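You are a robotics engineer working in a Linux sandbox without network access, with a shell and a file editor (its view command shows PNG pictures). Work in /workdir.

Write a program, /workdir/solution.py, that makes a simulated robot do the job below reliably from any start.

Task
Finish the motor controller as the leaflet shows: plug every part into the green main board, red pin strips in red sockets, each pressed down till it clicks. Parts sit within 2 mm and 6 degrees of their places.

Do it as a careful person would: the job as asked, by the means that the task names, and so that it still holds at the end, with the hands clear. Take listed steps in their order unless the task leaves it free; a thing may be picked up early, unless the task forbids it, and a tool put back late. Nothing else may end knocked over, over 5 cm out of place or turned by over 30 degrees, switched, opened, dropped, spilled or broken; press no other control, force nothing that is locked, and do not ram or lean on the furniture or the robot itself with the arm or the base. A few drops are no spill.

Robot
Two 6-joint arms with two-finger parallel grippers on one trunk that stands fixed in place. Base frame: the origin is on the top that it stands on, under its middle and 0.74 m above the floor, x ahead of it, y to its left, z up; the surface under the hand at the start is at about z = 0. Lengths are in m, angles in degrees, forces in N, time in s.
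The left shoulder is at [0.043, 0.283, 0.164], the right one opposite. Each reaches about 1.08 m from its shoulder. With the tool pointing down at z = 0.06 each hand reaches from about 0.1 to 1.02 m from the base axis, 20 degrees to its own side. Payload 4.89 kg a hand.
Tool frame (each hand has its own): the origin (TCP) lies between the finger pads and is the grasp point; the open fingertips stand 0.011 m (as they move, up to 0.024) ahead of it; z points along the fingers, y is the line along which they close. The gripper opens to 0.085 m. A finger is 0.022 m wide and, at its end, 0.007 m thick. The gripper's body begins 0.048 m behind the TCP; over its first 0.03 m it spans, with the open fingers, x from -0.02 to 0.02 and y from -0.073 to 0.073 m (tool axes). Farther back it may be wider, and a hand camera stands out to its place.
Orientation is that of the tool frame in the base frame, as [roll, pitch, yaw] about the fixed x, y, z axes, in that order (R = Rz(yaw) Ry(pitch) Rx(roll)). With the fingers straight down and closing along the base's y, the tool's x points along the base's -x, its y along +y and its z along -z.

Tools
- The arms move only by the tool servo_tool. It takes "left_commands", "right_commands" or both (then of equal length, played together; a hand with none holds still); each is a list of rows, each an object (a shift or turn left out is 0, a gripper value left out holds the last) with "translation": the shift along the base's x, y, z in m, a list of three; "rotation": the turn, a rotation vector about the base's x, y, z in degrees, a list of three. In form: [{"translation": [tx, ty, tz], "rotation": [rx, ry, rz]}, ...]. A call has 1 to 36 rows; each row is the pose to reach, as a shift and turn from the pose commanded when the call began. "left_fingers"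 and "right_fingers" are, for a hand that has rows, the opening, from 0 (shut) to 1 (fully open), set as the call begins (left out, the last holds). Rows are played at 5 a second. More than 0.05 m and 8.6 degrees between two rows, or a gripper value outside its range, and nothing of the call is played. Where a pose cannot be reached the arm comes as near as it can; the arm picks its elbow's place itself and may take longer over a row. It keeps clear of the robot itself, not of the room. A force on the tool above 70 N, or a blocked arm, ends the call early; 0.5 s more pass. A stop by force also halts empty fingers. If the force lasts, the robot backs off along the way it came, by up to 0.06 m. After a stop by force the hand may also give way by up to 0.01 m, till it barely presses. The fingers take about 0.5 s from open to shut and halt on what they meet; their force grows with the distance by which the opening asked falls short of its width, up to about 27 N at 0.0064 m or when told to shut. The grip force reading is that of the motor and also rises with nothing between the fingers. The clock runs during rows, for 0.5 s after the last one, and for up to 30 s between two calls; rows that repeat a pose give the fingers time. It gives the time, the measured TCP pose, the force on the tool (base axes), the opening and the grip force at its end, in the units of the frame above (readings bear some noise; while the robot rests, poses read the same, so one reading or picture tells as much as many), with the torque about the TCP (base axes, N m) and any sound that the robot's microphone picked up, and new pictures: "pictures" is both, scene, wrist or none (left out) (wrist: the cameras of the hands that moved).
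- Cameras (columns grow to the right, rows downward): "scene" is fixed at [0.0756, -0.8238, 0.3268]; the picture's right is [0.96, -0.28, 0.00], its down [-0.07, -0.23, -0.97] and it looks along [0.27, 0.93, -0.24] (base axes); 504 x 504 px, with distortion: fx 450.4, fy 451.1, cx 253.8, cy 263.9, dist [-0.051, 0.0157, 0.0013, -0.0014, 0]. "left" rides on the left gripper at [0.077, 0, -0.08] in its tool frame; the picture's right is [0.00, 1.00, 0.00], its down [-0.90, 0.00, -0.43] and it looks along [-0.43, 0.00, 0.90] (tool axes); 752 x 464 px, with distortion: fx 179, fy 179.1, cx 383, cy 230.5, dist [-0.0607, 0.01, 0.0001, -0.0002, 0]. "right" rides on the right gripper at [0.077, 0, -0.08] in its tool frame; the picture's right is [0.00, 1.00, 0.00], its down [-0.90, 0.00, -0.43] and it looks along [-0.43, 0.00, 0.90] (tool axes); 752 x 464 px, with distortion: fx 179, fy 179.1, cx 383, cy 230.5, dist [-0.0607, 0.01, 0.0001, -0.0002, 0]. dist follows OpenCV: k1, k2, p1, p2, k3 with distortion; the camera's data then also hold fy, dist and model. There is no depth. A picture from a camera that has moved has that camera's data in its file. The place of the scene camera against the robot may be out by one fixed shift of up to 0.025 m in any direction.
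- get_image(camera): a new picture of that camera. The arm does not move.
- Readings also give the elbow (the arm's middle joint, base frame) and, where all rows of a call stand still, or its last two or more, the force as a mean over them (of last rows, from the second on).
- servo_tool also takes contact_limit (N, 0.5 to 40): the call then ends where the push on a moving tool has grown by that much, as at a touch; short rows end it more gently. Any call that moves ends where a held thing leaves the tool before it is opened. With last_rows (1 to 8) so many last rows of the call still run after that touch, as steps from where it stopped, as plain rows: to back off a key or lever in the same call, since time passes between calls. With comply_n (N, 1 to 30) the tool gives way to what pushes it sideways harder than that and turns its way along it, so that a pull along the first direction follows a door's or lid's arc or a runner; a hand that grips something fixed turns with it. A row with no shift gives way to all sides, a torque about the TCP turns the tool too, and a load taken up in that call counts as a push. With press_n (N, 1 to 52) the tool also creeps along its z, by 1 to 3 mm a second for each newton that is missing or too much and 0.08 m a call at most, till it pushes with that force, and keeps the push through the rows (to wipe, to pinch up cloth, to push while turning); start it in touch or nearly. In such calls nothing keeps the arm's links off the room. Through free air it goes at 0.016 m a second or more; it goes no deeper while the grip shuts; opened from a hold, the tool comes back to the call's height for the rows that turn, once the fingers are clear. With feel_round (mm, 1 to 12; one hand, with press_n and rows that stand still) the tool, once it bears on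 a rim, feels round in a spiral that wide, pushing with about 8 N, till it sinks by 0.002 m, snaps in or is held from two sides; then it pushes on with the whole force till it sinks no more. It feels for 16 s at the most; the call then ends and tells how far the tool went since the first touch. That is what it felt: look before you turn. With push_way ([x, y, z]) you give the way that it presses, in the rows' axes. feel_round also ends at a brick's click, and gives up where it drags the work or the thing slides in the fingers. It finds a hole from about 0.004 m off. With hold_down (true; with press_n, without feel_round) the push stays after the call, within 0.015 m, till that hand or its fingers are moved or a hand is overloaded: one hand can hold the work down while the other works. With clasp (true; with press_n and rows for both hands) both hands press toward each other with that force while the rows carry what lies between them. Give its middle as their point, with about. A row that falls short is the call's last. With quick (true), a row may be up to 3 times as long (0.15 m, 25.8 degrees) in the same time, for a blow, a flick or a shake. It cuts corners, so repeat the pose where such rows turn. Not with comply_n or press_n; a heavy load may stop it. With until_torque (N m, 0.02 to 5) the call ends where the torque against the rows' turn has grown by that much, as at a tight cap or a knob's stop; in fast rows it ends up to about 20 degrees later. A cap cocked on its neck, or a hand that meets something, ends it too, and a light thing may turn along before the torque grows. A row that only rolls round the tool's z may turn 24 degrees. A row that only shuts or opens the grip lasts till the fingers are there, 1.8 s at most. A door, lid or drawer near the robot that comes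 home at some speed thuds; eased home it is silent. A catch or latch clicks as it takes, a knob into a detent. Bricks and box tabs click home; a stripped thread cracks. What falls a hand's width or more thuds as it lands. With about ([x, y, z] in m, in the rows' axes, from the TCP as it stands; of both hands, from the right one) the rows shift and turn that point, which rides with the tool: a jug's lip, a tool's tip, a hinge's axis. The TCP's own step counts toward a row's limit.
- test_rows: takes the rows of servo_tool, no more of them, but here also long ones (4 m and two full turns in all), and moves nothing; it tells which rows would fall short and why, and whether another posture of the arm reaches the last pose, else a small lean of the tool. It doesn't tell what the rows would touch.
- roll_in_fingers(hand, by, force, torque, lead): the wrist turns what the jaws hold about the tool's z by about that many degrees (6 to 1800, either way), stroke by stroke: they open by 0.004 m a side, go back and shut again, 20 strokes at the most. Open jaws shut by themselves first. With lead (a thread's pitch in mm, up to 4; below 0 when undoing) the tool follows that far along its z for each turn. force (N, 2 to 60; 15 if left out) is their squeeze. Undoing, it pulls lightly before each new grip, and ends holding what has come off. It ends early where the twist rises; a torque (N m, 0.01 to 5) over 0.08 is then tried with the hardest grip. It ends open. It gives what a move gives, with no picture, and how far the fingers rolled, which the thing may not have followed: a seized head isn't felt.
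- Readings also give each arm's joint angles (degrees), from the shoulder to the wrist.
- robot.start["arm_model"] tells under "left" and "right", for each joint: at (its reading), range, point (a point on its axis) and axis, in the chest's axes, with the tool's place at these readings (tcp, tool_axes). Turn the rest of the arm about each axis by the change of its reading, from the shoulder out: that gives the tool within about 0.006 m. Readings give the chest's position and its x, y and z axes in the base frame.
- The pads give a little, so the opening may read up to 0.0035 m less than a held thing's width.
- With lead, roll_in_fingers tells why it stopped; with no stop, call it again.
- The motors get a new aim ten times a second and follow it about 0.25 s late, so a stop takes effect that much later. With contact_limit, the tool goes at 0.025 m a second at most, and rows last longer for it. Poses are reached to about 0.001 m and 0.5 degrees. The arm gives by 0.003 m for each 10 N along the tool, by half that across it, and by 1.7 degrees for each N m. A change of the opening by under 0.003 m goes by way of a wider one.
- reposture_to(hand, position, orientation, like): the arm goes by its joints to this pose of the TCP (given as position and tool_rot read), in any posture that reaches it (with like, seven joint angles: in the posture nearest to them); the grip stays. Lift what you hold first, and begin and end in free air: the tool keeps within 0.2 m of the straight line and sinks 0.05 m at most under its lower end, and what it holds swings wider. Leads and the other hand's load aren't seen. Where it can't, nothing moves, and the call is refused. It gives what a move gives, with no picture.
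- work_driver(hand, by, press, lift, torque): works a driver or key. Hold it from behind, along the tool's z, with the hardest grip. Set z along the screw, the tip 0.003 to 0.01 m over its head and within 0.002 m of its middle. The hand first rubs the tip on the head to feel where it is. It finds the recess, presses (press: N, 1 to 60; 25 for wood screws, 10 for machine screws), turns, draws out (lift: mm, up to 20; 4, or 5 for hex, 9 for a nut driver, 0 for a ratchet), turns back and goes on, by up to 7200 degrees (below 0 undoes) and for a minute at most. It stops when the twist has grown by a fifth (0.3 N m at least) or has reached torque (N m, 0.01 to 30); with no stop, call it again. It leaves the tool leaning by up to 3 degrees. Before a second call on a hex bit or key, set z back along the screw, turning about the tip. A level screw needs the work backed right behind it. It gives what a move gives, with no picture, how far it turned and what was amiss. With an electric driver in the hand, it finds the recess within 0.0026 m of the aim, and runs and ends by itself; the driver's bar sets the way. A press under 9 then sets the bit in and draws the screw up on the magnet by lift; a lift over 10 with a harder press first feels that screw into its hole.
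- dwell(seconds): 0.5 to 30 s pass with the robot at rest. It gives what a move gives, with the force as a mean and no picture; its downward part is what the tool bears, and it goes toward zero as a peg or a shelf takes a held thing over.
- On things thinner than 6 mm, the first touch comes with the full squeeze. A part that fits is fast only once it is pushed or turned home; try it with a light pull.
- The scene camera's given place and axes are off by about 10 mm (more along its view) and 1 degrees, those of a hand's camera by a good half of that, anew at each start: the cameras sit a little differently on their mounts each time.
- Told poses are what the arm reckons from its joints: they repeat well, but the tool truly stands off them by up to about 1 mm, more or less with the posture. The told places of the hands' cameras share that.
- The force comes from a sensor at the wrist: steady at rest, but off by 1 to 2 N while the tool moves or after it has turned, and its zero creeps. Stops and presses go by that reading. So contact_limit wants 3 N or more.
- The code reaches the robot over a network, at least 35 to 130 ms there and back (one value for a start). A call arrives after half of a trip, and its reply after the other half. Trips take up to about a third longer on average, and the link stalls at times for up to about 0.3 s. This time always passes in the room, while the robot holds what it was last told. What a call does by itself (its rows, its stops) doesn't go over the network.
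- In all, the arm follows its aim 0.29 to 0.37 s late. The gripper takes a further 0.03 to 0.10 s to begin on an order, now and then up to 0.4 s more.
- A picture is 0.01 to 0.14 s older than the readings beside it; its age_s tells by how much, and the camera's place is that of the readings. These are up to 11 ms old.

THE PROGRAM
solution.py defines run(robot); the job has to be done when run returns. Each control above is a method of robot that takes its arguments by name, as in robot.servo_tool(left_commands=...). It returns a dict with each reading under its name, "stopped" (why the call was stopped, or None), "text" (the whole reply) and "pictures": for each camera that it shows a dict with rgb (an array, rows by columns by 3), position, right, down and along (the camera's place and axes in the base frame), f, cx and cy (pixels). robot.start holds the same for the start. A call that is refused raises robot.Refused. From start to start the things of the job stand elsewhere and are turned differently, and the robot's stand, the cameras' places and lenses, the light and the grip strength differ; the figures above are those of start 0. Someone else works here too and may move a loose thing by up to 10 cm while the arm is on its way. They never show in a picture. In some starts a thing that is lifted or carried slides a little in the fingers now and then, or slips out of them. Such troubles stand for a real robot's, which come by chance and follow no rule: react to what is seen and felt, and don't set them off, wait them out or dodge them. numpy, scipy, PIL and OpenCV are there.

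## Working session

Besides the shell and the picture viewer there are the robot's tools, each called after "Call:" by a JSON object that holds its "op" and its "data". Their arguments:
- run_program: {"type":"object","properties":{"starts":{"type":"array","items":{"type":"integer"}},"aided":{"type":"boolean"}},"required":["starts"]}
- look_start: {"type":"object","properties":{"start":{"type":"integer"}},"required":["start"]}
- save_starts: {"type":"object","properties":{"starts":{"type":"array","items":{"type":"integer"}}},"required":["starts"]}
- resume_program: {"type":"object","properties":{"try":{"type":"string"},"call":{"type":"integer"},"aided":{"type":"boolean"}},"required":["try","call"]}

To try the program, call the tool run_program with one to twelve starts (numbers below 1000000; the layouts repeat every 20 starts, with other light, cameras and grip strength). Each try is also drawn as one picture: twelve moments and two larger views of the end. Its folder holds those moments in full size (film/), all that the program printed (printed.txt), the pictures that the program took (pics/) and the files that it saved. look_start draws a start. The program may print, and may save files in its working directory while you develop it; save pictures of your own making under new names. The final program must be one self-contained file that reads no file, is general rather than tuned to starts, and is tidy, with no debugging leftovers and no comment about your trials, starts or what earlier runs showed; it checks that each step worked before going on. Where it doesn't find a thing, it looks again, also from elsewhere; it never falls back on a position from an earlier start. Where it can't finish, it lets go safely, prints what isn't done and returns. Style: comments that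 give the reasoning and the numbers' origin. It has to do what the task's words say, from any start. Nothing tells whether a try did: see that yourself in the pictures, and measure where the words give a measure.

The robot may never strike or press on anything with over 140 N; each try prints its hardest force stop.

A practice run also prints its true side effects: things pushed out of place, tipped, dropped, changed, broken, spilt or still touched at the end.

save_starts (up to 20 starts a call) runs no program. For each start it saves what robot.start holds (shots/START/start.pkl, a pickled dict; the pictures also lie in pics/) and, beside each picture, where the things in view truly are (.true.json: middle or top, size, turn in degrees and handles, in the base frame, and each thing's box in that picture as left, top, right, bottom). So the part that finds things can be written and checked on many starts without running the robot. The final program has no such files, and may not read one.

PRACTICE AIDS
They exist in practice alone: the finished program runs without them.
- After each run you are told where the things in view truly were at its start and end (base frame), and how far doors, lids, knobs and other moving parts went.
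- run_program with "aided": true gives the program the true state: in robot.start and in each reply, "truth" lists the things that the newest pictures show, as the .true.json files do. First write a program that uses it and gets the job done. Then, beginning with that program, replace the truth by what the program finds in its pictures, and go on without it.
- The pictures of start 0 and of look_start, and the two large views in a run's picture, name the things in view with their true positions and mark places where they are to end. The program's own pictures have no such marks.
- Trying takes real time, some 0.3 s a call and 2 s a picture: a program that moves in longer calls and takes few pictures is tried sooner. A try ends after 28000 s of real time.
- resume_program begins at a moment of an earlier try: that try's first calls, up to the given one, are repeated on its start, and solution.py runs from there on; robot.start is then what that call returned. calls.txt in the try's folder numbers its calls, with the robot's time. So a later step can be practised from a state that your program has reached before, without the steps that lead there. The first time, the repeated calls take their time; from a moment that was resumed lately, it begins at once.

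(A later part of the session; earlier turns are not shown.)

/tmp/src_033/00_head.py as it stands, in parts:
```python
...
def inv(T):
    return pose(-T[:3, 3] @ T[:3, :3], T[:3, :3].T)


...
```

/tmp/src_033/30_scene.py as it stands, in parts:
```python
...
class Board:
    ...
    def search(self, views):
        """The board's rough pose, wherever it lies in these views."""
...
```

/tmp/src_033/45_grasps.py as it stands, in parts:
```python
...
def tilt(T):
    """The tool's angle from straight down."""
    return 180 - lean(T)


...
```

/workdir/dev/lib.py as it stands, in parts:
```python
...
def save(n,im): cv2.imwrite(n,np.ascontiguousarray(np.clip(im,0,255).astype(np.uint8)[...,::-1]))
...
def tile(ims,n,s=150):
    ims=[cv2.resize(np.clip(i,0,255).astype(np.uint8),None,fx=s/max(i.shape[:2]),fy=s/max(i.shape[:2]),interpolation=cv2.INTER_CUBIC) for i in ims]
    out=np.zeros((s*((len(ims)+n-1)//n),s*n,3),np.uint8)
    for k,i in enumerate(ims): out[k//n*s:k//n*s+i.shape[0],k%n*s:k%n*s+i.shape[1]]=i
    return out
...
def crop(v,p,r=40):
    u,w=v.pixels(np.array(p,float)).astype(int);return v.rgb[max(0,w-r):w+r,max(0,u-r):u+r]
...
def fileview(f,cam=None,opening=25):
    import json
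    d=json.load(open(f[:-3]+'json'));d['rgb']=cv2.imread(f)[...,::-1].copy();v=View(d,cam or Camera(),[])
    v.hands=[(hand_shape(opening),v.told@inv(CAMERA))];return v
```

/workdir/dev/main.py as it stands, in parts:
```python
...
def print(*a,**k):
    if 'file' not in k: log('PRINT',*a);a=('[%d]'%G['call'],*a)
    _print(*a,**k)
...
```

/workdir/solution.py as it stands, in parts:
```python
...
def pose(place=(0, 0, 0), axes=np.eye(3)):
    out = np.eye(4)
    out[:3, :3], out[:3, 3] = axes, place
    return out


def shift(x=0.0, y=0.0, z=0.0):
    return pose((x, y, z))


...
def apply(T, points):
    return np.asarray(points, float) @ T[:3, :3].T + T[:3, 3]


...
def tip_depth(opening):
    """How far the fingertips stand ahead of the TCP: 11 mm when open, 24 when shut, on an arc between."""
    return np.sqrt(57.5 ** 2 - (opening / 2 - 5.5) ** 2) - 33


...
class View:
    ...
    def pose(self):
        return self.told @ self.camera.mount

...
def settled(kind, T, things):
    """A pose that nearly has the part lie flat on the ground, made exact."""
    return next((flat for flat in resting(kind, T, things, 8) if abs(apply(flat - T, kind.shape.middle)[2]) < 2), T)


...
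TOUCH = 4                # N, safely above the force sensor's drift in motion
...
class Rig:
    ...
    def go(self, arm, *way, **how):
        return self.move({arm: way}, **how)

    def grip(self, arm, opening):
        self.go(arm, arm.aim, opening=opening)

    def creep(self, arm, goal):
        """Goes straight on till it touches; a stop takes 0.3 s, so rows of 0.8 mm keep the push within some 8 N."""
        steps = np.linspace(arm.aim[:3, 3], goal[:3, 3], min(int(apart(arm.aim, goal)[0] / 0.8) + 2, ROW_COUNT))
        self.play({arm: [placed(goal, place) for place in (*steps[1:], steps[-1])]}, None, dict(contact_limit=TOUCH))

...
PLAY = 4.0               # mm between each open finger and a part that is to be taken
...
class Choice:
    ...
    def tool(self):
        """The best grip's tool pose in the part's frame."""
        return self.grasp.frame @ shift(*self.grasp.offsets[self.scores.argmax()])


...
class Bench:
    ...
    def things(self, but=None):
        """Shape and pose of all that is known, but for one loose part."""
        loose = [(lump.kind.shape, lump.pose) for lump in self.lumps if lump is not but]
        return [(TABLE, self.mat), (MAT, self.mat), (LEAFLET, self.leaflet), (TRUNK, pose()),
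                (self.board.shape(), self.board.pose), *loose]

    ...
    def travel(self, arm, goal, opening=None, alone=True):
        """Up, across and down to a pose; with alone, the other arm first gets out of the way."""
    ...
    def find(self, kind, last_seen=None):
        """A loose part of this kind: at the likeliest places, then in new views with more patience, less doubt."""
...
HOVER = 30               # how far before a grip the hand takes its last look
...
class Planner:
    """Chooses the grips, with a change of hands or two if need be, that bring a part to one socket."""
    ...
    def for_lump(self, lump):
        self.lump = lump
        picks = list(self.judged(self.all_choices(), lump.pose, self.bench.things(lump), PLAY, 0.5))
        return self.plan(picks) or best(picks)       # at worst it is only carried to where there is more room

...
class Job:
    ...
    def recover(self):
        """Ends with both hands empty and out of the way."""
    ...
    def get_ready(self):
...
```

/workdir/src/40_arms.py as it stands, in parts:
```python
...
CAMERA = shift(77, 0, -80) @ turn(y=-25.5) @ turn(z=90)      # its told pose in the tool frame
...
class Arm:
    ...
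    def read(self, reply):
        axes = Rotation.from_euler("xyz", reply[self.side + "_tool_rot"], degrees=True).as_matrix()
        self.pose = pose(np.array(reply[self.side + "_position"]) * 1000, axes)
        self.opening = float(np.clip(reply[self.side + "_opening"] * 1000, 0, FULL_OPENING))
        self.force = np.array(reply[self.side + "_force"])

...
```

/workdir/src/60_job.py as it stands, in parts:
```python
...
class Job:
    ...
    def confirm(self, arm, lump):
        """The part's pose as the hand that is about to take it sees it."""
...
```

Call:
{"op": "run_program", "data": {"starts": [114,115,116,117,118,119,120]}}

```text
start 114: the program ran to its end; ended at 992 s after 517 calls; force stops 0; side effects: none; picture: runs/038_start114/film.png
truly, at the start (base frame, m): green main board middle [0.25, 0.0, 0.02], turned 89.0 degrees; purple stepper driver middle [0.361, 0.04, 0.019], turned -9.0 degrees; purple stepper driver middle [0.338, 0.283, 0.019], turned 33.0 degrees; purple stepper driver middle [0.25, 0.143, 0.019], turned -40.0 degrees; purple stepper driver middle [0.417, 0.388, 0.011], turned -29.0 degrees; blue processor board middle [0.428, 0.206, 0.015], turned 35.0 degrees; black radio module middle [0.414, -0.119, 0.015], turned 103.0 degrees; black relay middle [0.278, -0.23, 0.024], turned 66.0 degrees; red blade fuse middle [0.52, 0.061, 0.01], turned -17.0 degrees; yellow blade fuse middle [0.513, -0.169, 0.01], turned -91.0 degrees; orange terminal block middle [0.487, 0.019, 0.019], turned 68.0 degrees; white buzzer middle [0.261, -0.193, 0.017], turned 178.0 degrees; motor controller leaflet middle [0.67, 0.03, 0.133], turned -90.0 degrees; grey work mat middle [0.375, 0.03, 0.013], turned -90.0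 degrees
truly, at the end (base frame, m): green main board middle [0.25, 0.0, 0.02], turned 88.0 degrees; purple stepper driver middle [0.216, -0.019, 0.037], turned 88.0 degrees; purple stepper driver middle [0.218, 0.061, 0.037], turned 88.0 degrees; purple stepper driver middle [0.217, 0.021, 0.037], turned 88.0 degrees; purple stepper driver middle [0.215, -0.059, 0.037], turned 88.0 degrees; blue processor board middle [0.254, -0.049, 0.034], turned 88.0 degrees; black radio module middle [0.255, 0.014, 0.033], turned 88.0 degrees; black relay middle [0.257, 0.06, 0.042], turned 89.0 degrees; red blade fuse middle [0.29, -0.059, 0.036], turned 89.0 degrees; yellow blade fuse middle [0.291, -0.018, 0.036], turned -91.0 degrees; orange terminal block middle [0.293, 0.049, 0.038], turned 88.0 degrees; white buzzer middle [0.292, 0.016, 0.036], turned 86.0 degrees
radio module: it no longer lies where it was
All parts are plugged in.

start 115: the program ran to its end; ended at 937 s after 491 calls; force stops 1, the hardest at 70 N; side effects: none; picture: runs/038_start115/film.png
truly, at the start (base frame, m): green main board middle [0.33, 0.13, 0.021], turned -90.0 degrees; purple stepper driver middle [0.431, 0.122, 0.019], turned 27.0 degrees; purple stepper driver middle [0.275, 0.283, 0.019], turned -160.0 degrees; purple stepper driver middle [0.477, 0.382, 0.019], turned 172.0 degrees; purple stepper driver middle [0.18, 0.022, 0.019], turned -123.0 degrees; blue processor board middle [0.47, 0.295, 0.015], turned -102.0 degrees; black radio module middle [0.385, 0.485, 0.007], turned 175.0 degrees; black relay middle [0.206, -0.048, 0.024], turned -131.0 degrees; red blade fuse middle [0.425, -0.164, 0.01], turned 20.0 degrees; yellow blade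 fuse middle [0.439, -0.133, 0.01], turned -14.0 degrees; orange terminal block middle [0.368, -0.006, 0.019], turned -179.0 degrees; white buzzer middle [0.3, 0.006, 0.017], turned -180.0 degrees; motor controller leaflet middle [0.616, 0.08, 0.133], turned -88.0 degrees; grey work mat middle [0.325, 0.13, 0.013], turned -90.0 degrees
truly, at the end (base frame, m): green main board middle [0.33, 0.13, 0.021], turned -90.0 degrees; purple stepper driver middle [0.363, 0.19, 0.038], turned -90.0 degrees; purple stepper driver middle [0.363, 0.07, 0.038], turned -90.0 degrees; purple stepper driver middle [0.363, 0.11, 0.038], turned -90.0 degrees; purple stepper driver middle [0.363, 0.15, 0.038], turned -90.0 degrees; blue processor board middle [0.325, 0.178, 0.034], turned -90.0 degrees; black radio module middle [0.325, 0.116, 0.033], turned -90.0 degrees; black relay middle [0.325, 0.07, 0.043], turned -90.0 degrees; red blade fuse middle [0.288, 0.187, 0.036], turned 89.0 degrees; yellow blade fuse middle [0.288, 0.146, 0.036], turned 89.0 degrees; orange terminal block middle [0.288, 0.08, 0.038], turned -91.0 degrees; white buzzer middle [0.288, 0.113, 0.036], turned -91.0 degrees
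yellow blade fuse: the arm was stopped: stopped in row 1 (right hand): the force on the tool passed its limit at 70 N (the readings are from after the stop); the commanded pose is now the measured one
All parts are plugged in.

start 116: the program ran to its end; ended at 902 s after 467 calls; force stops 0; side effects: none; picture: runs/038_start116/film.png
truly, at the start (base frame, m): green main board middle [0.252, 0.068, 0.021], turned -94.0 degrees; purple stepper driver middle [0.473, 0.108, 0.019], turned 56.0 degrees; purple stepper driver middle [0.532, 0.306, 0.019], turned 149.0 degrees; purple stepper driver middle [0.4, 0.022, 0.019], turned -54.0 degrees; purple stepper driver middle [0.354, 0.404, 0.019], turned 107.0 degrees; blue processor board middle [0.32, 0.287, 0.015], turned 58.0 degrees; black radio module middle [0.424, -0.049, 0.015], turned -51.0 degrees; black relay middle [0.369, -0.253, 0.024], turned 6.0 degrees; red blade fuse middle [0.434, 0.051, 0.01], turned 80.0 degrees; yellow blade fuse middle [0.491, -0.216, 0.01], turned 41.0 degrees; orange terminal block middle [0.387, -0.016, 0.019], turned -89.0 degrees; white buzzer middle [0.37, 0.06, 0.017], turned 46.0 degrees; motor controller leaflet middle [0.665, 0.101, 0.133], turned -88.0 degrees; grey work mat middle [0.375, 0.08, 0.013], turned -90.0 degrees
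truly, at the end (base frame, m): green main board middle [0.252, 0.068, 0.021], turned -94.0 degrees; purple stepper driver middle [0.287, 0.085, 0.038], turned -94.0 degrees; purple stepper driver middle [0.284, 0.045, 0.038], turned -94.0 degrees; purple stepper driver middle [0.29, 0.125, 0.038], turned -95.0 degrees; purple stepper driver middle [0.28, 0.005, 0.038], turned -95.0 degrees; blue processor board middle [0.251, 0.117, 0.034], turned -94.0 degrees; black radio module middle [0.246, 0.054, 0.033], turned -94.0 degrees; black relay middle [0.243, 0.008, 0.043], turned -95.0 degrees; red blade fuse middle [0.215, 0.129, 0.036], turned -95.0 degrees; yellow blade fuse middle [0.212, 0.087, 0.036], turned -94.0 degrees; orange terminal block middle [0.206, 0.021, 0.038], turned -95.0 degrees; white buzzer middle [0.209, 0.054, 0.036], turned 87.0 degrees
terminal block: the terminal block slipped out of the fingers
All parts are plugged in.

start 117: the program ran to its end; ended at 987 s after 512 calls; force stops 1, the hardest at 70 N; side effects: none; picture: runs/038_start117/film.png
truly, at the start (base frame, m): green main board middle [0.385, -0.083, 0.021], turned -89.0 degrees; purple stepper driver middle [0.492, 0.23, 0.019], turned -26.0 degrees; purple stepper driver middle [0.524, 0.119, 0.019], turned 58.0 degrees; purple stepper driver middle [0.538, -0.034, 0.019], turned -122.0 degrees; purple stepper driver middle [0.51, 0.024, 0.019], turned 154.0 degrees; blue processor board middle [0.462, 0.121, 0.027], turned 18.0 degrees; black radio module middle [0.273, 0.158, 0.015], turned 94.0 degrees; black relay middle [0.252, -0.27, 0.024], turned -57.0 degrees; red blade fuse middle [0.491, -0.166, 0.01], turned 138.0 degrees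; yellow blade fuse middle [0.274, -0.169, 0.01], turned 126.0 degrees; orange terminal block middle [0.24, -0.352, 0.019], turned -33.0 degrees; white buzzer middle [0.272, -0.216, 0.017], turned 12.0 degrees; motor controller leaflet middle [0.67, -0.07, 0.133], turned -90.0 degrees
truly, at the end (base frame, m): green main board middle [0.385, -0.083, 0.021], turned -89.0 degrees; purple stepper driver middle [0.418, -0.022, 0.038], turned -89.0 degrees; purple stepper driver middle [0.419, -0.142, 0.038], turned -89.0 degrees; purple stepper driver middle [0.419, -0.102, 0.038], turned -89.0 degrees; purple stepper driver middle [0.418, -0.062, 0.038], turned -89.0 degrees; blue processor board middle [0.38, -0.034, 0.034], turned -89.0 degrees; black radio module middle [0.381, -0.097, 0.033], turned -89.0 degrees; black relay middle [0.381, -0.143, 0.043], turned -89.0 degrees; red blade fuse middle [0.343, -0.026, 0.036], turned 91.0 degrees; yellow blade fuse middle [0.343, -0.067, 0.036], turned 91.0 degrees; orange terminal block middle [0.344, -0.133, 0.038], turned -89.0 degrees; white buzzer middle [0.344, -0.1, 0.036], turned -90.0 degrees
yellow blade fuse: the fingers didn't get it as planned
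yellow blade fuse: the arm was stopped: stopped in row 1 (right hand): the force on the tool passed its limit at 70 N (the readings are from after the stop); the commanded pose is now the measured one
All parts are plugged in.

start 118: the program ran to its end; ended at 844 s after 441 calls; force stops 0; side effects: none; picture: runs/038_start118/film.png
truly, at the start (base frame, m): green main board middle [0.237, -0.145, 0.021], turned 132.0 degrees; purple stepper driver middle [0.441, 0.067, 0.019], turned -110.0 degrees; purple stepper driver middle [0.323, 0.01, 0.019], turned -90.0 degrees; purple stepper driver middle [0.438, 0.266, 0.011], turned 70.0 degrees; purple stepper driver middle [0.421, 0.207, 0.019], turned 65.0 degrees; blue processor board middle [0.401, -0.059, 0.015], turned 136.0 degrees; black radio module middle [0.475, 0.208, 0.015], turned 116.0 degrees; black relay middle [0.314, -0.478, 0.012], turned -35.0 degrees; red blade fuse middle [0.462, -0.42, 0.01], turned -177.0 degrees; yellow blade fuse middle [0.476, -0.126, 0.01], turned -151.0 degrees; orange terminal block middle [0.427, -0.167, 0.019], turned -145.0 degrees; white buzzer middle [0.419, -0.113, 0.017], turned -48.0 degrees; motor controller leaflet middle [0.613, -0.096, 0.133], turned -92.0 degrees; grey work mat middle [0.325, -0.12, 0.013], turned -90.0 degrees
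truly, at the end (base frame, m): green main board middle [0.237, -0.145, 0.021], turned 132.0 degrees; purple stepper driver middle [0.226, -0.182, 0.038], turned 132.0 degrees; purple stepper driver middle [0.199, -0.153, 0.038], turned 132.0 degrees; purple stepper driver middle [0.252, -0.212, 0.038], turned 132.0 degrees; purple stepper driver middle [0.172, -0.123, 0.038], turned 132.0 degrees; blue processor board middle [0.273, -0.178, 0.034], turned 132.0 degrees; black radio module middle [0.231, -0.132, 0.033], turned 132.0 degrees; black relay middle [0.2, -0.098, 0.043], turned 132.0 degrees; red blade fuse middle [0.307, -0.161, 0.036], turned -47.0 degrees; yellow blade fuse middle [0.279, -0.13, 0.036], turned 132.0 degrees; orange terminal block middle [0.234, -0.08, 0.038], turned 132.0 degrees; white buzzer middle [0.257, -0.105, 0.036], turned -48.0 degrees
All parts are plugged in.

start 119: the program ran to its end; ended at 977 s after 503 calls; force stops 0; side effects: none; picture: runs/038_start119/film.png
truly, at the start (base frame, m): green main board middle [0.33, 0.08, 0.021], turned -90.0 degrees; purple stepper driver middle [0.35, 0.408, 0.019], turned 15.0 degrees; purple stepper driver middle [0.202, 0.09, 0.019], turned 52.0 degrees; purple stepper driver middle [0.253, 0.225, 0.019], turned 88.0 degrees; purple stepper driver middle [0.443, -0.113, 0.019], turned -12.0 degrees; blue processor board middle [0.356, 0.448, 0.007], turned -16.0 degrees; black radio module middle [0.483, 0.14, 0.015], turned 58.0 degrees; black relay middle [0.166, -0.014, 0.024], turned 117.0 degrees; red blade fuse middle [0.271, -0.218, 0.01], turned 94.0 degrees; yellow blade fuse middle [0.481, -0.019, 0.01], turned -118.0 degrees; orange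 terminal block middle [0.478, -0.134, 0.019], turned -121.0 degrees; white buzzer middle [0.297, -0.175, 0.017], turned 159.0 degrees; motor controller leaflet middle [0.62, 0.08, 0.133], turned -90.0 degrees; grey work mat middle [0.325, 0.08, 0.013], turned -90.0 degrees
truly, at the end (base frame, m): green main board middle [0.33, 0.079, 0.021], turned -90.0 degrees; purple stepper driver middle [0.363, 0.019, 0.038], turned -90.0 degrees; purple stepper driver middle [0.363, 0.059, 0.038], turned -90.0 degrees; purple stepper driver middle [0.363, 0.099, 0.038], turned -90.0 degrees; purple stepper driver middle [0.363, 0.139, 0.038], turned -90.0 degrees; blue processor board middle [0.325, 0.128, 0.034], turned -90.0 degrees; black radio module middle [0.325, 0.065, 0.033], turned -90.0 degrees; black relay middle [0.326, 0.019, 0.043], turned -90.0 degrees; red blade fuse middle [0.288, 0.137, 0.036], turned 90.0 degrees; yellow blade fuse middle [0.288, 0.095, 0.036], turned 90.0 degrees; orange terminal block middle [0.288, 0.029, 0.038], turned -90.0 degrees; white buzzer middle [0.288, 0.062, 0.036], turned -90.0 degrees
red blade fuse: the fingers didn't get it as planned
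All parts are plugged in.

start 120: the program ran to its end; ended at 898 s after 452 calls; force stops 0; side effects: none; picture: runs/038_start120/film.png
truly, at the start (base frame, m): green main board middle [0.213, -0.005, 0.021], turned 88.0 degrees; purple stepper driver middle [0.218, 0.193, 0.019], turned -19.0 degrees; purple stepper driver middle [0.23, 0.122, 0.019], turned 49.0 degrees; purple stepper driver middle [0.46, 0.251, 0.019], turned 95.0 degrees; purple stepper driver middle [0.429, -0.139, 0.019], turned -72.0 degrees; blue processor board middle [0.46, 0.015, 0.015], turned 55.0 degrees; black radio module middle [0.474, 0.11, 0.015], turned 95.0 degrees; black relay middle [0.396, 0.078, 0.016], turned -180.0 degrees; red blade fuse middle [0.334, -0.159, 0.01], turned -4.0 degrees; yellow blade fuse middle [0.314, -0.339, 0.01], turned 71.0 degrees; orange terminal block middle [0.207, -0.314, 0.019], turned -76.0 degrees; white buzzer middle [0.327, -0.235, 0.017], turned 93.0 degrees; motor controller leaflet middle [0.62, -0.02, 0.133], turned -90.0 degrees; grey work mat middle [0.321, -0.034, 0.013], turned -89.0 degrees
truly, at the end (base frame, m): green main board middle [0.213, -0.006, 0.021], turned 88.0 degrees; purple stepper driver middle [0.181, 0.015, 0.038], turned 89.0 degrees; purple stepper driver middle [0.182, 0.055, 0.038], turned 88.0 degrees; purple stepper driver middle [0.18, -0.025, 0.038], turned 89.0 degrees; purple stepper driver middle [0.179, -0.065, 0.038], turned 88.0 degrees; blue processor board middle [0.217, -0.054, 0.034], turned 89.0 degrees; black radio module middle [0.219, 0.008, 0.033], turned 89.0 degrees; black relay middle [0.22, 0.055, 0.043], turned 88.0 degrees; red blade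 fuse middle [0.254, -0.065, 0.036], turned 88.0 degrees; yellow blade fuse middle [0.255, -0.023, 0.036], turned 88.0 degrees; orange terminal block middle [0.257, 0.043, 0.038], turned 89.0 degrees; white buzzer middle [0.256, 0.01, 0.036], turned 89.0 degrees
All parts are plugged in.
```

```bash
cd /workdir; for R in runs/038_start115 runs/038_start117; do head -3 $R/calls.txt; grep -v -E "servo_tool$|get_image$" $R/calls.txt | head; python3 - $R <<'EOF'
import sys,glob,json,numpy as np
R=sys.argv[1]
calls=[l.split() for l in open(R+'/calls.txt') if 'servo_tool' in l or 'get_image' in l]
pics=dict(zip([i for i,l in enumerate(calls) if 'get_image' in l],sorted(glob.glob(R+'/pics/*.png'),key=lambda p:int(p.split('/')[-1].split('_')[0]))[3:]))
out=[]
for i in range(len(calls)-215,len(calls)-105):
    if i in pics:
        d=json.load(open(pics[i][:-3]+'json'));out.append('\n%s %s %s %s:'%(calls[i][0],pics[i].split('/')[-1][:-4],np.round(np.array(d['position'])*1e3).astype(int),np.round(d['along'],1)))
    else: out.append('%.1f'%(float(calls[i][1])-float(calls[i-1][1])))
print(' '.join(out))
EOF
done
```

```text
1 1.3 s get_image
2 1.4 s get_image
3 3.7 s servo_tool
1.2 1.7 
279 317_left [314 128 190] [ 0.4 -0.  -0.9]: 8.9 3.3 
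282 320_right [ 420 -147  168] [-0.  0. -1.]: 2.3 1.4 1.3 1.1 1.3 5.9 4.1 1.4 
291 330_left [440  45 235] [-0.  -0.3 -0.9]: 2.3 1.3 1.1 1.8 3.9 4.0 1.1 
299 339_left [275 187 208] [-0.1 -0.  -1. ]: 2.2 
301 341_left [275 186 182] [-0.1 -0.  -1. ]: 1.4 1.9 4.3 1.3 1.5 2.6 1.8 3.4 1.7 1.1 1.2 1.9 
314 354_left [314 128 190] [ 0.4 -0.  -0.9]: 4.0 4.1 
317 358_right [463 -44 138] [-0.1 -0.5 -0.9]: 2.3 1.3 0.9 1.2 1.0 1.5 4.2 3.3 
326 367_left [380 519 239] [ 0.4 -0.  -0.9]: 
327 368_right [380  79 240] [ 0.4  0.  -0.9]: 2.0 
329 370_left [195 539 239] [ 0.4 -0.  -0.9]: 
330 371_right [151  79 241] [ 0.4 -0.  -0.9]: 2.0 
332 373_left [194 299 239] [ 0.4 -0.  -0.9]: 
333 374_right [ 150 -141  241] [ 0.4  0.  -0.9]: 1.9 
335 376_left [380 300 239] [ 0.4 -0.  -0.9]: 
336 377_right [ 382 -141  241] [ 0.4 -0.  -0.9]: 7.4 2.1 
339 381_left [228 215 173] [ 0.4 -0.  -0.9]: 1.7 
341 383_left [228 145 171] [ 0.4 -0.  -0.9]: 1.8 
343 385_left [228  76 172] [ 0.4 -0.  -0.9]: 7.1 3.1 
346 388_right [ 384 -207  173] [ 0.4 -0.  -0.9]: 1.7 
348 390_right [ 384 -137  172] [ 0.4 -0.  -0.9]: 1.7 
350 392_right [384 -67 173] [ 0.4 -0.  -0.9]: 6.1 
352 394_right [ 431 -195  147] [ 0.1  0.4 -0.9]: 2.3 1.3 1.4 1.1 1.3 5.9 5.9 1.3 
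361 404_left [484 123 182] [-0.2 -0.7 -0.6]: 2.3 1.3 1.3 1.8 3.9 8.0 1.1 
369 412_left [291  94 202] [-0.   0.2 -1. ]: 2.4 
371 414_left [289  94 177] [ 0.   0.2 -1. ]: 1.6 2.5 9.8 1.2 1.5 1.9 1.8 3.2 1.8 1.1 1.2 3.7 
384 428_left [314 127 190] [ 0.4 -0.  -0.9]: 2.7 
386 430_left [236  73 172] [ 0.4 -0.  -0.9]:
1 1.3 s get_image
2 1.4 s get_image
3 3.6 s servo_tool
1.9 1.9 3.4 1.7 1.2 1.2 3.8 3.4 
306 347_right [369 -82 190] [ 0.4  0.  -0.9]: 2.8 
308 349_right [ 241 -233  172] [ 0.4  0.  -0.9]: 1.8 
310 351_right [ 240 -163  172] [ 0.4  0.  -0.9]: 1.8 
312 353_right [240 -94 173] [ 0.4  0.  -0.9]: 8.4 
314 356_right [ 200 -223  138] [ 0.4  0.3 -0.9]: 2.4 1.4 1.5 1.2 2.0 1.6 3.3 2.6 
323 365_left [434 308 240] [ 0.4  0.  -0.9]: 
324 366_right [ 434 -131  241] [ 0.4 -0.  -0.9]: 2.1 
326 368_left [204 308 240] [ 0.4  0.  -0.9]: 
327 369_right [ 204 -131  241] [ 0.4 -0.  -0.9]: 2.0 
329 371_left [204  87 240] [ 0.4  0.  -0.9]: 
330 372_right [ 219 -351  240] [ 0.4 -0.  -0.9]: 2.0 
332 374_left [434  88 240] [ 0.4  0.  -0.9]: 
333 375_right [ 434 -352  240] [ 0.4  0.  -0.9]: 7.0 2.6 
336 378_right [ 281 -137  172] [ 0.4 -0.  -0.9]: 1.8 
338 381_right [281 -66 173] [ 0.4 -0.  -0.9]: 1.7 
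340 383_right [281   3 173] [ 0.4  0.  -0.9]: 3.5 
342 385_right [ 222 -245  172] [ 0.4  0.  -0.9]: 1.8 
344 387_right [ 222 -176  172] [ 0.4  0.  -0.9]: 1.7 
346 389_right [ 222 -106  172] [ 0.4  0.  -0.9]: 7.7 
348 391_right [ 211 -235  138] [ 0.4  0.3 -0.9]: 2.3 1.2 1.3 0.9 1.2 1.6 3.3 2.4 
357 400_left [493 187 270] [ 0.4  0.  -0.9]: 
358 401_right [ 494 -252  270] [ 0.4  0.  -0.9]: 2.0 
360 403_left [264 187 270] [ 0.4  0.  -0.9]: 
361 404_right [ 264 -252  270] [ 0.4  0.  -0.9]: 2.0 
363 407_left [263 -33 269] [ 0.4  0.  -0.9]: 
364 408_right [ 263 -472  270] [ 0.4  0.  -0.9]: 2.0 
366 410_left [494 -32 270] [ 0.4  0.  -0.9]: 
367 411_right [ 494 -472  270] [ 0.4  0.  -0.9]: 7.6 3.2 
370 414_right [ 307 -136  172] [ 0.4  0.  -0.9]: 1.8 
372 416_right [307 -67 173] [ 0.4  0.  -0.9]: 1.8 
374 418_right [307   4 173] [ 0.4  0.  -0.9]: 3.7 
376 420_right [ 239 -239  172] [ 0.4  0.  -0.9]: 1.8 
378 422_right [ 239 -169  173] [ 0.4  0.  -0.9]: 1.8 
380 424_right [239 -99 173] [ 0.4  0.  -0.9]: 13.4 
382 427_right [ 321 -134  147] [-0.3 -0.2 -0.9]: 2.3 1.4 1.4 1.1 1.4 3.2 6.4 8.0 3.1 
392 437_left [374 164 181] [-0.4 -0.6 -0.6]: 2.3 1.4 1.4 1.7 4.4 8.1 1.1 1.2 
401 447_left [ 344 -118  203] [-0.   0.2 -1. ]: 2.4 
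403 449_left [ 345 -118  178] [-0.   0.2 -1. ]: 1.6 2.6 4.2 1.2
```

```bash
cd /workdir; cat > /tmp/v.py <<'EOF'
exec(open('/workdir/dev/lib.py').read())
ims=[]
for r,n,p in (('115','320_right',(439,-133,10)),('115','358_right',(439,-133,10)),('115','390_right',(439,-133,10)),('115','394_right',(439,-133,10)),('117','356_right',(274,-169,10)),('117','387_right',(274,-169,10)),('117','391_right',(274,-169,10)),('117','422_right',(274,-169,10))):
    v=fileview('runs/038_start%s/pics/%s.png'%(r,n));ims.append(crop(v,p,60));T=v.told@inv(CAMERA);print(r,n,T[:3,3],tilt(T),T[:3,1])
save('/tmp/f.png',tile(ims,4,360))
EOF
python3 /tmp/v.py; grep -l "passed its limit" runs/0[123]*/log.txt | while read f; do echo $f; grep -B3 "passed its limit" $f | grep -v PRINT | cut -c1-170 | head -8; done 2>/dev/null | tail -50
```

```text
115 320_right [ 431.92 -178.6    62.04] 26.342170307070035 [ 0.94  0.35 -0.  ]
115 358_right [ 444.2  -123.22   62.91] 3.338733818664707 [ 0.97 -0.23  0.  ]
115 390_right [ 461.02 -136.76   92.51] 0.14111325430343413 [ 0.  1. -0.]
115 394_right [ 448.74 -125.6    62.52] 3.615819202266408 [-0.97  0.24 -0.01]
117 356_right [ 265.34 -174.69   62.66] 3.4396810244204232 [-0.59  0.81  0.  ]
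117 387_right [ 298.39 -175.64   91.8 ] 0.18777102674266644 [0. 1. 0.]
117 391_right [ 274.19 -182.96   62.37] 3.3761426989386223 [-0.64  0.77  0.  ]
117 422_right [ 316.07 -168.65   92.67] 0.09765327928963075 [-0.  1.  0.]
runs/016_start4/log.txt
[290 548]   identify [ 317.6 -241.3   16. ] terminal block like -8.56 REJECTED
[303 563]   board [334.4  72.3  33.1] h-90.8 l0.1
[303 563] stock 33 mat [330.4  72.8  -0. ] h-90.6 l0.0 leaf [524.  76.   0.] h0.0 l60.0
[305 573]    r  [ 602.7 -231.4  111.5] F [-2.3, -0.4, 3.1] op 24.8 ['stops so far: 1, the hardest at 70 N', 'stopped in row 7 (right hand): the force on the tool passed i
--
[350 640] stock 25 mat [330.4  72.8  -0. ] h-90.6 l0.0 leaf [524.  76.   0.] h0.0 l60.0
[351 647]    l  [479.6 380.1 439.8] F [3.5, 4.4, 5.2] op 24.8 ['stops so far: 1, the hardest at 70 N']
[352 650]    r  [ 640.1 -261.5   91.7] F [3.4, -1.8, 0.7] op 24.8 ['stops so far: 1, the hardest at 70 N']
runs/020_start3/log.txt
[418 747]    r  [ 321.8 -283.6   35.6] F [2.3, 0.4, 0.2] op 0.0 
[419 750]    r {'contact_limit': 4} [ 322.3 -283.9   29. ] F [-0.1, -0.3, 0.1] op 0.0 ['stopped in row 11 (right hand): TOUCH']
[420 751]    r {'press_n': 20} [ 322.3 -284.1   28.6] F [-4.6, 1.4, 21.8] op 0.0 
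[430 763]    r  [ 322.4 -284.9   27.9] F [-2.7, 3.5, 5.0] op 6.6 ['stops so far: 1, the hardest at 70 N', 'stopped in row 1 (right hand): the force on the tool passed its
runs/020_start5/log.txt
[274 516]   for_lump Rx19/90[-0.  -2.  -2.7] > Ly4/15[ 4.  -0.   8.6] (-4.9)
[276 525]    confirm like 0.72 [ 0.3 -0.2  0. ] [0.  0.  0.5] TRUE d[-0.3 -0.9 -0.1] y-60 t86 h-60 l87
[277 527]    r {'contact_limit': 5} [ 334.  -239.6   32.9] F [0.0, -0.4, -0.5] op 26.8 
[278 528]    r  [ 334.4 -238.9   35.5] F [-1.3, -0.5, 5.4] op 0.0 ['stops so far: 1, the hardest at 70 N', 'stopped in row 1 (right hand): the force on the tool passed it
runs/032_start90/log.txt
[224 401]    seen_in like -0.13 [ 0.1  0.3 -0. ] [0.1 0.1 0.7] TRUE d[-0.8  0.4 -0.2] y178 t1 h178 l0
[224 401]    seen_in like -0.88 [ 0.4 -1.1  0. ] [-0.7  0.1  0.2] TRUE d[ 0.8 -0.4 -0.2] y178 t1 h-2 l0
[224 401] FILL relay (60, -5)
[238 425]    r  [ 533.5 -149.3   93.4] F [-6.1, -0.3, 1.6] op 28.5 ['stops so far: 1, the hardest at 70 N', 'stopped in row 13 (right hand): the force on the tool passed 
```

View /tmp/f.png

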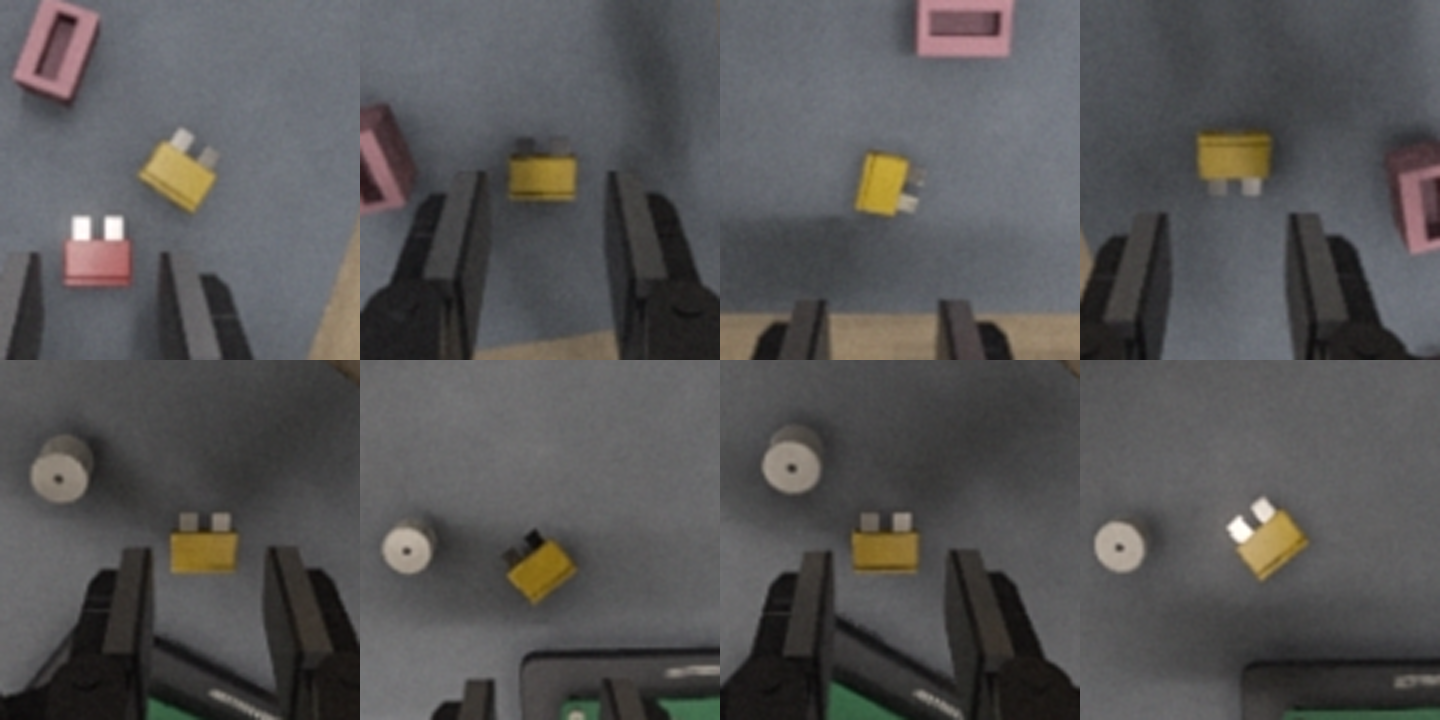

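```bash
cd /workdir; python3 - <<'EOF'
import re,glob,numpy as np,collections
rows=[]
for f in sorted(glob.glob('runs/02[4-9]*/log.txt')+glob.glob('runs/03*/log.txt')):
    t=open(f).read()
    for m in re.finditer(r'for_lump (\S)x19/(\d+)\[(.*?)\](.*)\n(?:.*\n){0,2}?.*confirm.*\n((?:.*\] +[lr] .*\n){1,3})',t):
        L=m[5].strip().split('\n');ev=[]
        for l in L:
            z=float(re.search(r'\[\s*\S+\s+\S+\s+(\S+?)\s*\] F',l)[1]);F=eval(re.search(r'F (\[.*?\])',l)[1]);op=float(re.search(r'op (\S+)',l)[1])
            ev.append((z,F[2],op,'TOUCH' in l))
            if 'contact_limit' not in l: break
        if len(ev)<2: continue
        ok=abs(ev[-1][2]-18.8)<2.2
        rows.append((ok,int(m[2]),np.array(m[3].split(),float)[2],ev,f[5:8]+f[14:16]))
print(len(rows),sum(r[0] for r in rows))
for r in rows:
    if not r[0]: print(r)
print(collections.Counter((r[1],r[0]) for r in rows))
for r in sorted([r for r in rows if r[1]==90],key=lambda r:-r[3][-2][0]): print('%s z%.1f F%.0f%s o%.0f>%.1f'%('ok' if r[0] else 'XX',r[3][-2][0],r[3][-2][1],'T' if r[3][-2][3] else '',r[2],r[3][-1][0]),end=' | ')
EOF
```

```text
100 100
Counter({(90, True): 75, (45, True): 12, (120, True): 7, (75, True): 5, (105, True): 1})
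ok z32.9 F1T o-3>33.9 | ok z32.9 F1T o-3>33.3 | ok z32.8 F1T o-4>33.2 | ok z32.7 F0T o-3>33.2 | ok z32.7 F0T o-4>33.0 | ok z32.7 F0T o-3>33.1 | ok z32.7 F1T o-3>33.5 | ok z32.7 F1T o-4>33.2 | ok z32.7 F1T o-3>33.6 | ok z32.7 F-0T o-4>33.2 | ok z32.7 F1T o-3>33.1 | ok z32.6 F0T o-3>33.2 | ok z32.6 F1T o-4>33.0 | ok z32.6 F1T o-4>33.4 | ok z32.6 F1T o-4>33.0 | ok z32.6 F0T o-4>33.2 | ok z32.6 F1T o-3>33.1 | ok z32.6 F0T o-3>33.0 | ok z32.6 F0T o-4>33.0 | ok z32.6 F0T o-7>33.0 | ok z32.5 F1T o-3>32.9 | ok z32.5 F1T o-3>33.0 | ok z32.5 F1T o-4>33.2 | ok z32.5 F1T o-3>33.3 | ok z32.5 F0T o-4>33.4 | ok z32.5 F0T o-4>33.3 | ok z32.4 F0T o-4>33.1 | ok z32.4 F1T o11>32.8 | ok z32.4 F0T o-3>32.9 | ok z32.4 F0T o-3>32.8 | ok z32.4 F1T o-4>32.9 | ok z32.4 F0T o11>32.8 | ok z32.4 F1T o-4>32.9 | ok z32.4 F0T o-3>32.8 | ok z32.4 F0T o-3>32.8 | ok z32.4 F1T o-3>32.9 | ok z32.4 F0T o-3>32.8 | ok z32.4 F1T o-3>32.8 | ok z32.4 F0T o-3>32.9 | ok z32.4 F1T o-4>33.1 | ok z32.3 F0T o-4>32.7 | ok z32.3 F0T o-4>32.7 | ok z32.3 F0T o-3>32.9 | ok z32.3 F1T o-3>32.8 | ok z32.3 F0T o11>32.8 | ok z32.3 F0T o-4>32.7 | ok z32.3 F-0T o-3>32.8 | ok z32.3 F5 o-3>32.9 | ok z32.2 F1T o-4>32.8 | ok z32.2 F0T o-4>33.0 | ok z32.2 F0T o-4>32.7 | ok z32.2 F0T o-4>32.7 | ok z32.1 F1T o-3>32.6 | ok z32.1 F0T o-3>32.5 | ok z32.1 F0T o-3>33.3 | ok z32.1 F0T o-7>32.5 | ok z32.1 F0T o-3>32.6 | ok z32.1 F1T o-4>32.5 | ok z32.1 F1T o-3>32.6 | ok z32.1 F1T o-4>32.5 | ok z32.1 F0T o-3>32.5 | ok z32.1 F1T o-4>32.8 | ok z32.1 F0T o11>32.7 | ok z32.0 F0T o-4>32.4 | ok z32.0 F0T o-3>32.4 | ok z32.0 F0T o-3>32.5 | ok z32.0 F0T o-3>32.5 | ok z32.0 F1T o-4>32.6 | ok z31.9 F-0T o-3>32.4 | ok z31.9 F0T o-3>32.3 | ok z31.9 F1T o-3>32.4 | ok z31.9 F1T o-4>32.3 | ok z31.7 F0T o-3>32.1 | ok z31.7 F0T o-3>32.2 | ok z31.6 F0T o-4>32.1 |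 
```

```bash
cd /workdir; grep -H "fuse:" runs/02[4-9]*/printed.txt runs/03*/printed.txt | sed 's/runs\///; s/\/printed.txt//' | cut -c1-110 | grep -v -E "027_|030_start70" | awk '{$1=$1};1' | cut -c1-100; diff -r /tmp/src_032 /tmp/src_033 | head -80
```

```text
024_start33:[272] red blade fuse: it can't be brought to its socket as it is held
025_start41:[699] yellow blade fuse: there was no room to grip it, so it was pushed aside
025_start45:[395] yellow blade fuse: it doesn't click down into its socket
025_start50:[325] yellow blade fuse: it can't be brought to its socket as it is held
025_start50:[358] yellow blade fuse: the yellow blade fuse slipped out of the fingers
025_start57:[308] red blade fuse: the red blade fuse slipped out of the fingers
025_start57:[337] red blade fuse: it can't be brought to its socket as it is held
026_start50:[302] yellow blade fuse: it can't be brought to its socket as it is held
026_start62:[297] yellow blade fuse: there was no room to grip it, so it was pushed aside
030_start61:[553] yellow blade fuse: it no longer lies where it was
032_start70:[319] yellow blade fuse: it can't be brought to its socket as it is held
032_start90:[343] yellow blade fuse: it can't be brought to its socket as it is held
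033_start102:yellow blade fuse: there was no room to grip it, so it was pushed aside
033_start104:red blade fuse: the fingers didn't get it as planned
034_start109:red blade fuse: the fingers didn't get it as planned
034_start110:yellow blade fuse: it can't be brought to its socket as it is held
034_start112:red blade fuse: the red blade fuse slipped out of the fingers
034_start113:red blade fuse: the fingers met something on their way to it
038_start115:yellow blade fuse: the arm was stopped: stopped in row 1 (right hand): the force on the
038_start117:yellow blade fuse: the fingers didn't get it as planned
038_start117:yellow blade fuse: the arm was stopped: stopped in row 1 (right hand): the force on the
038_start119:red blade fuse: the fingers didn't get it as planned
diff -r /tmp/src_032/30_scene.py /tmp/src_033/30_scene.py
39a40,46
> def hue_votes(image, hue, threshold, paint, other):
>     """A top view in which each cell votes for one paint or the other, whatever its brightness; unseen cells abstain."""
>     strength = image @ np.float32([0, *hue]) / (image[..., 0] + 0.05)
>     votes = np.clip(strength / threshold - 1, -1, 1) * (image != PAINT_TINTS[PAINT["mat"]]).any(-1)
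>     return votes[..., None] * (PAINT_TINTS[PAINT[paint]] - PAINT_TINTS[PAINT[other]])
> 
> 
81,84c88
<         image = top_view(views, SOCKET_TOP - 8, 5)
<         # Each cell votes for or against green, whatever its brightness; one that no view shows abstains.
<         greenness = -(image @ np.float32([0, 1, 0.7])) / (image[..., 0] + 0.05)
<         votes = np.clip(greenness / 0.1 - 1, -1, 1) * (image != PAINT_TINTS[PAINT["mat"]]).any(-1)
---
>         votes = hue_votes(top_view(views, SOCKET_TOP - 8, 5), (-1, -0.7), 0.1, "green", "mat")
86,87c90
<         contrast = PAINT_TINTS[PAINT["green"]] - PAINT_TINTS[PAINT["mat"]]
<         *near, yaw = match_plan(votes[..., None] * contrast, 5, outline, range(0, 180, 3))
---
>         *near, yaw = match_plan(votes, 5, outline, range(0, 180, 3))
114,115c117,118
<     image = top_view(views, 2, 2) * np.float32([0.5, 1, 1])
<     x, y, yaw = match_plan(image, 2, edge, row(21, 1), mat[:2, 3] + (245, 0), (65, 160))
---
>     votes = hue_votes(top_view(views, 2, 2), (1, -1), 0.28, "wood", "paper")     # halfway between the two
>     x, y, yaw = match_plan(votes, 2, edge, row(21, 1), mat[:2, 3] + (245, 0), (65, 160))
diff -r /tmp/src_032/50_bench.py /tmp/src_033/50_bench.py
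117c117
<             balance_colours(arm.camera, views, self.things())
---
>             balance_colours(arm.camera, views, [(MAT, self.mat), (self.board.shape(), board)])
121c121
<         """Finds the mat, where it was if it is still there, and the leaflet behind it."""
---
>         """Finds the mat, where it was if it is still there."""
126,127c126
<         self.mat, self.leaflet = found, find_leaflet(views, found)
<         self.walls = Boxes([(KEEP_OUT, pose()), (BEHIND_LEAFLET, self.leaflet)])
---
>         self.mat = found
135a135,137
>         """Finds the leaflet, and the places at which loose things seem to lie."""
>         self.leaflet = find_leaflet(views, self.mat)
>         self.walls = Boxes([(KEEP_OUT, pose()), (BEHIND_LEAFLET, self.leaflet)])
```

```bash
cd /workdir; cat dev/build.py; cat src/*.py | diff -B - solution.py | head -30; for r in 032_start87 032_start89 029_start75 030_start77; do grep -A6 -E "for_lump .x19" runs/$r/log.txt | cut -c1-150 | grep -E "for_lump|\] +[lr] " | head -4; n=$(grep -A2 -E "for_lump .x19" runs/$r/log.txt | grep confirm | head -1 | sed 's/\[\([0-9]*\) .*/\1/'); sed -n "$n,$((n+5))p" runs/$r/calls.txt | awk '{if(p)printf "%.1f ",$2-p; p=$2} END{print ""}'; done
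```

```text
import glob,sys
s='\n\n\n'.join(open(f).read().strip('\n') for f in sorted(glob.glob('/workdir/src/*.py')))+'\n'
open(sys.argv[1] if len(sys.argv)>1 else '/workdir/solution.py','w').write(s)
import ast,re,collections
t=ast.parse(s);words=collections.Counter(re.findall(r'\w+',re.sub(r'#.*','',s)))
names=set()
for n in ast.walk(t):
    if isinstance(n,(ast.FunctionDef,ast.ClassDef)): names.add(n.name)
    if isinstance(n,ast.Name) and isinstance(n.ctx,ast.Store): names.add(n.id)
    if isinstance(n,ast.Attribute) and isinstance(n.ctx,ast.Store): names.add(n.attr)
    if isinstance(n,ast.alias): names.add(n.asname or n.name)
    if isinstance(n,ast.arg): names.add(n.arg)
print('once:',[n for n in names if words[n]<2])
for f in ast.walk(t):
    if isinstance(f,ast.FunctionDef):
        st={n.id for n in ast.walk(f) if isinstance(n,ast.Name) and isinstance(n.ctx,ast.Store)}|{a.arg for a in f.args.args}
        ld={n.id for n in ast.walk(f) if isinstance(n,ast.Name) and isinstance(n.ctx,ast.Load)}
        if st-ld-{'_','self'}: print('unused in',f.name,st-ld-{'_','self'})
print(len(s.splitlines()),'lines; longest',max(map(len,s.splitlines())),'; >125:',sum(len(l)>125 for l in s.splitlines()),'>120:',sum(len(l)>120 for l in s.splitlines()))
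[287 535]   for_lump Rx19/90[-0.  -2.  -2.7] > Ly4/15[ 4.  -0.   8.6] (-4.9)
[290 548]    r {'contact_limit': 5} [ 466.3 -190.1   32.5] F [-0.7, 0.7, 2.2] op 26.8 
[291 549]    r {'contact_limit': 4} [ 466.3 -189.9   32.3] F [-2.2, 0.5, 5.0] op 26.8 
[292 551]    r  [ 466.9 -189.2   32.9] F [0.1, 1.8, 6.0] op 18.7 
2.4 1.6 1.3 1.2 1.6 
[354 742]   for_lump Rx19/90[-0.  -2.  -2.8] > Ly4/15[ 4.  -0.   8.6] (-4.9)
[357 749]    r {'contact_limit': 5} [ 527.7 -244.7   32.7] F [0.2, -0.9, 1.0] op 26.9 
[358 751]    r {'contact_limit': 4} [ 527.8 -244.8   32.7] F [0.1, 0.5, 0.7] op 26.9 ['stopped in row 4 (right hand): TOUCH']
[359 752]    r  [ 527.8 -244.7   33.1] F [-0.2, 0.6, 0.8] op 18.7 
2.3 1.4 1.3 1.1 1.4 
[295 540]   for_lump Rx19/45[0.  4.6 0.2] (-5.2)
[298 551]    r {'contact_limit': 5} [ 429.2 -175.    32.9] F [0.4, -0.7, 0.4] op 26.9 
[299 553]    r {'contact_limit': 4} [ 429.3 -175.1   32.9] F [-0.1, -0.2, 0.9] op 26.9 ['stopped in row 4 (right hand): TOUCH']
[300 554]    r  [ 429.5 -175.1   33.3] F [0.3, 0.4, 1.6] op 19.2 
2.2 1.4 1.2 1.1 1.2 
[316 591]   for_lump Rx19/90[-0.  -2.  -2.7] > Ly4/15[ 4.  -0.   8.6] (-5.1)
[319 599]    r {'contact_limit': 5} [ 487.4 -172.2   32.6] F [-0.5, 0.4, 0.5] op 27.1 ['stopped in row 3 (right hand): TOUCH']
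[320 600]    r  [ 487.6 -172.3   33. ] F [0.1, -0.6, 1.8] op 19.2 
[327 613]    l {'contact_limit': 5} [311.7  85.1 105.5] F [-0.2, 0.0, 0.6] op 12.7 
2.4 1.3 1.1 1.3 3.4 
```

```bash
cd /workdir; cmp solution.py /tmp/solution_038.py && cp -r src /tmp/src_038
cat > dev/e42.py <<'EOF'
exec(open('/workdir/dev/lib.py').read())
def run(robot):
    job=Job(robot);job.get_ready();rig=job.rig;F=open('log.txt','w',buffering=1)
    for site in job.board.sites[7:9]:
        lump=job.bench.find(site.kind,None);pl=Planner(job.bench,site);c=pl.for_lump(lump)
        if not c: continue
        arm=c.arm;w=c.grasp.width
        print(site.kind.name,tilt(c.grasp.frame),apply(c.tool,(0,0,tip_depth(w))),file=F)
        for n in range(20):
            v='ABCD'[n%4]
            try:
                job.bench.travel(arm,lump.pose@c.tool@shift(z=-HOVER),w+2*PLAY) if n==0 else rig.go(arm,lump.pose@c.tool@shift(z=-HOVER),opening=w+2*PLAY)
                lump.pose=settled(lump.kind,job.confirm(arm,lump),job.bench.things(lump))
            except Trouble as e: print(e,file=F);break
            goal=lump.pose@c.tool;s=v
            st=lambda:' | z%.1f F%s op%.1f'%(arm.pose[2,3],arm.force,arm.opening)
            t=rig.go(arm,goal@shift(z=2-HOVER),goal,contact_limit=TOUCH+1);s+=st()+'T'*t
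            if not t: rig.creep(arm,shift(z=-2)@goal);s+=st()
            try:
                if v in 'BC': rig.go(arm,shift(z=-1.5 if v=='B' else -3)@arm.aim);s+=st()
                if v=='D': rig.grip(arm,w-2);s+=st()
                rig.grip(arm,0)
            except Trouble as e: s+=' STOP'
            print('ok' if abs(arm.opening-w)<2.2 else 'XX',s+st(),file=F)
            with suppress(Trouble): rig.grip(arm,w+2*PLAY)
        job.recover()
EOF
echo "exec(open('/workdir/dev/e42.py').read())" > solution.py
```

```text
(no output)
```

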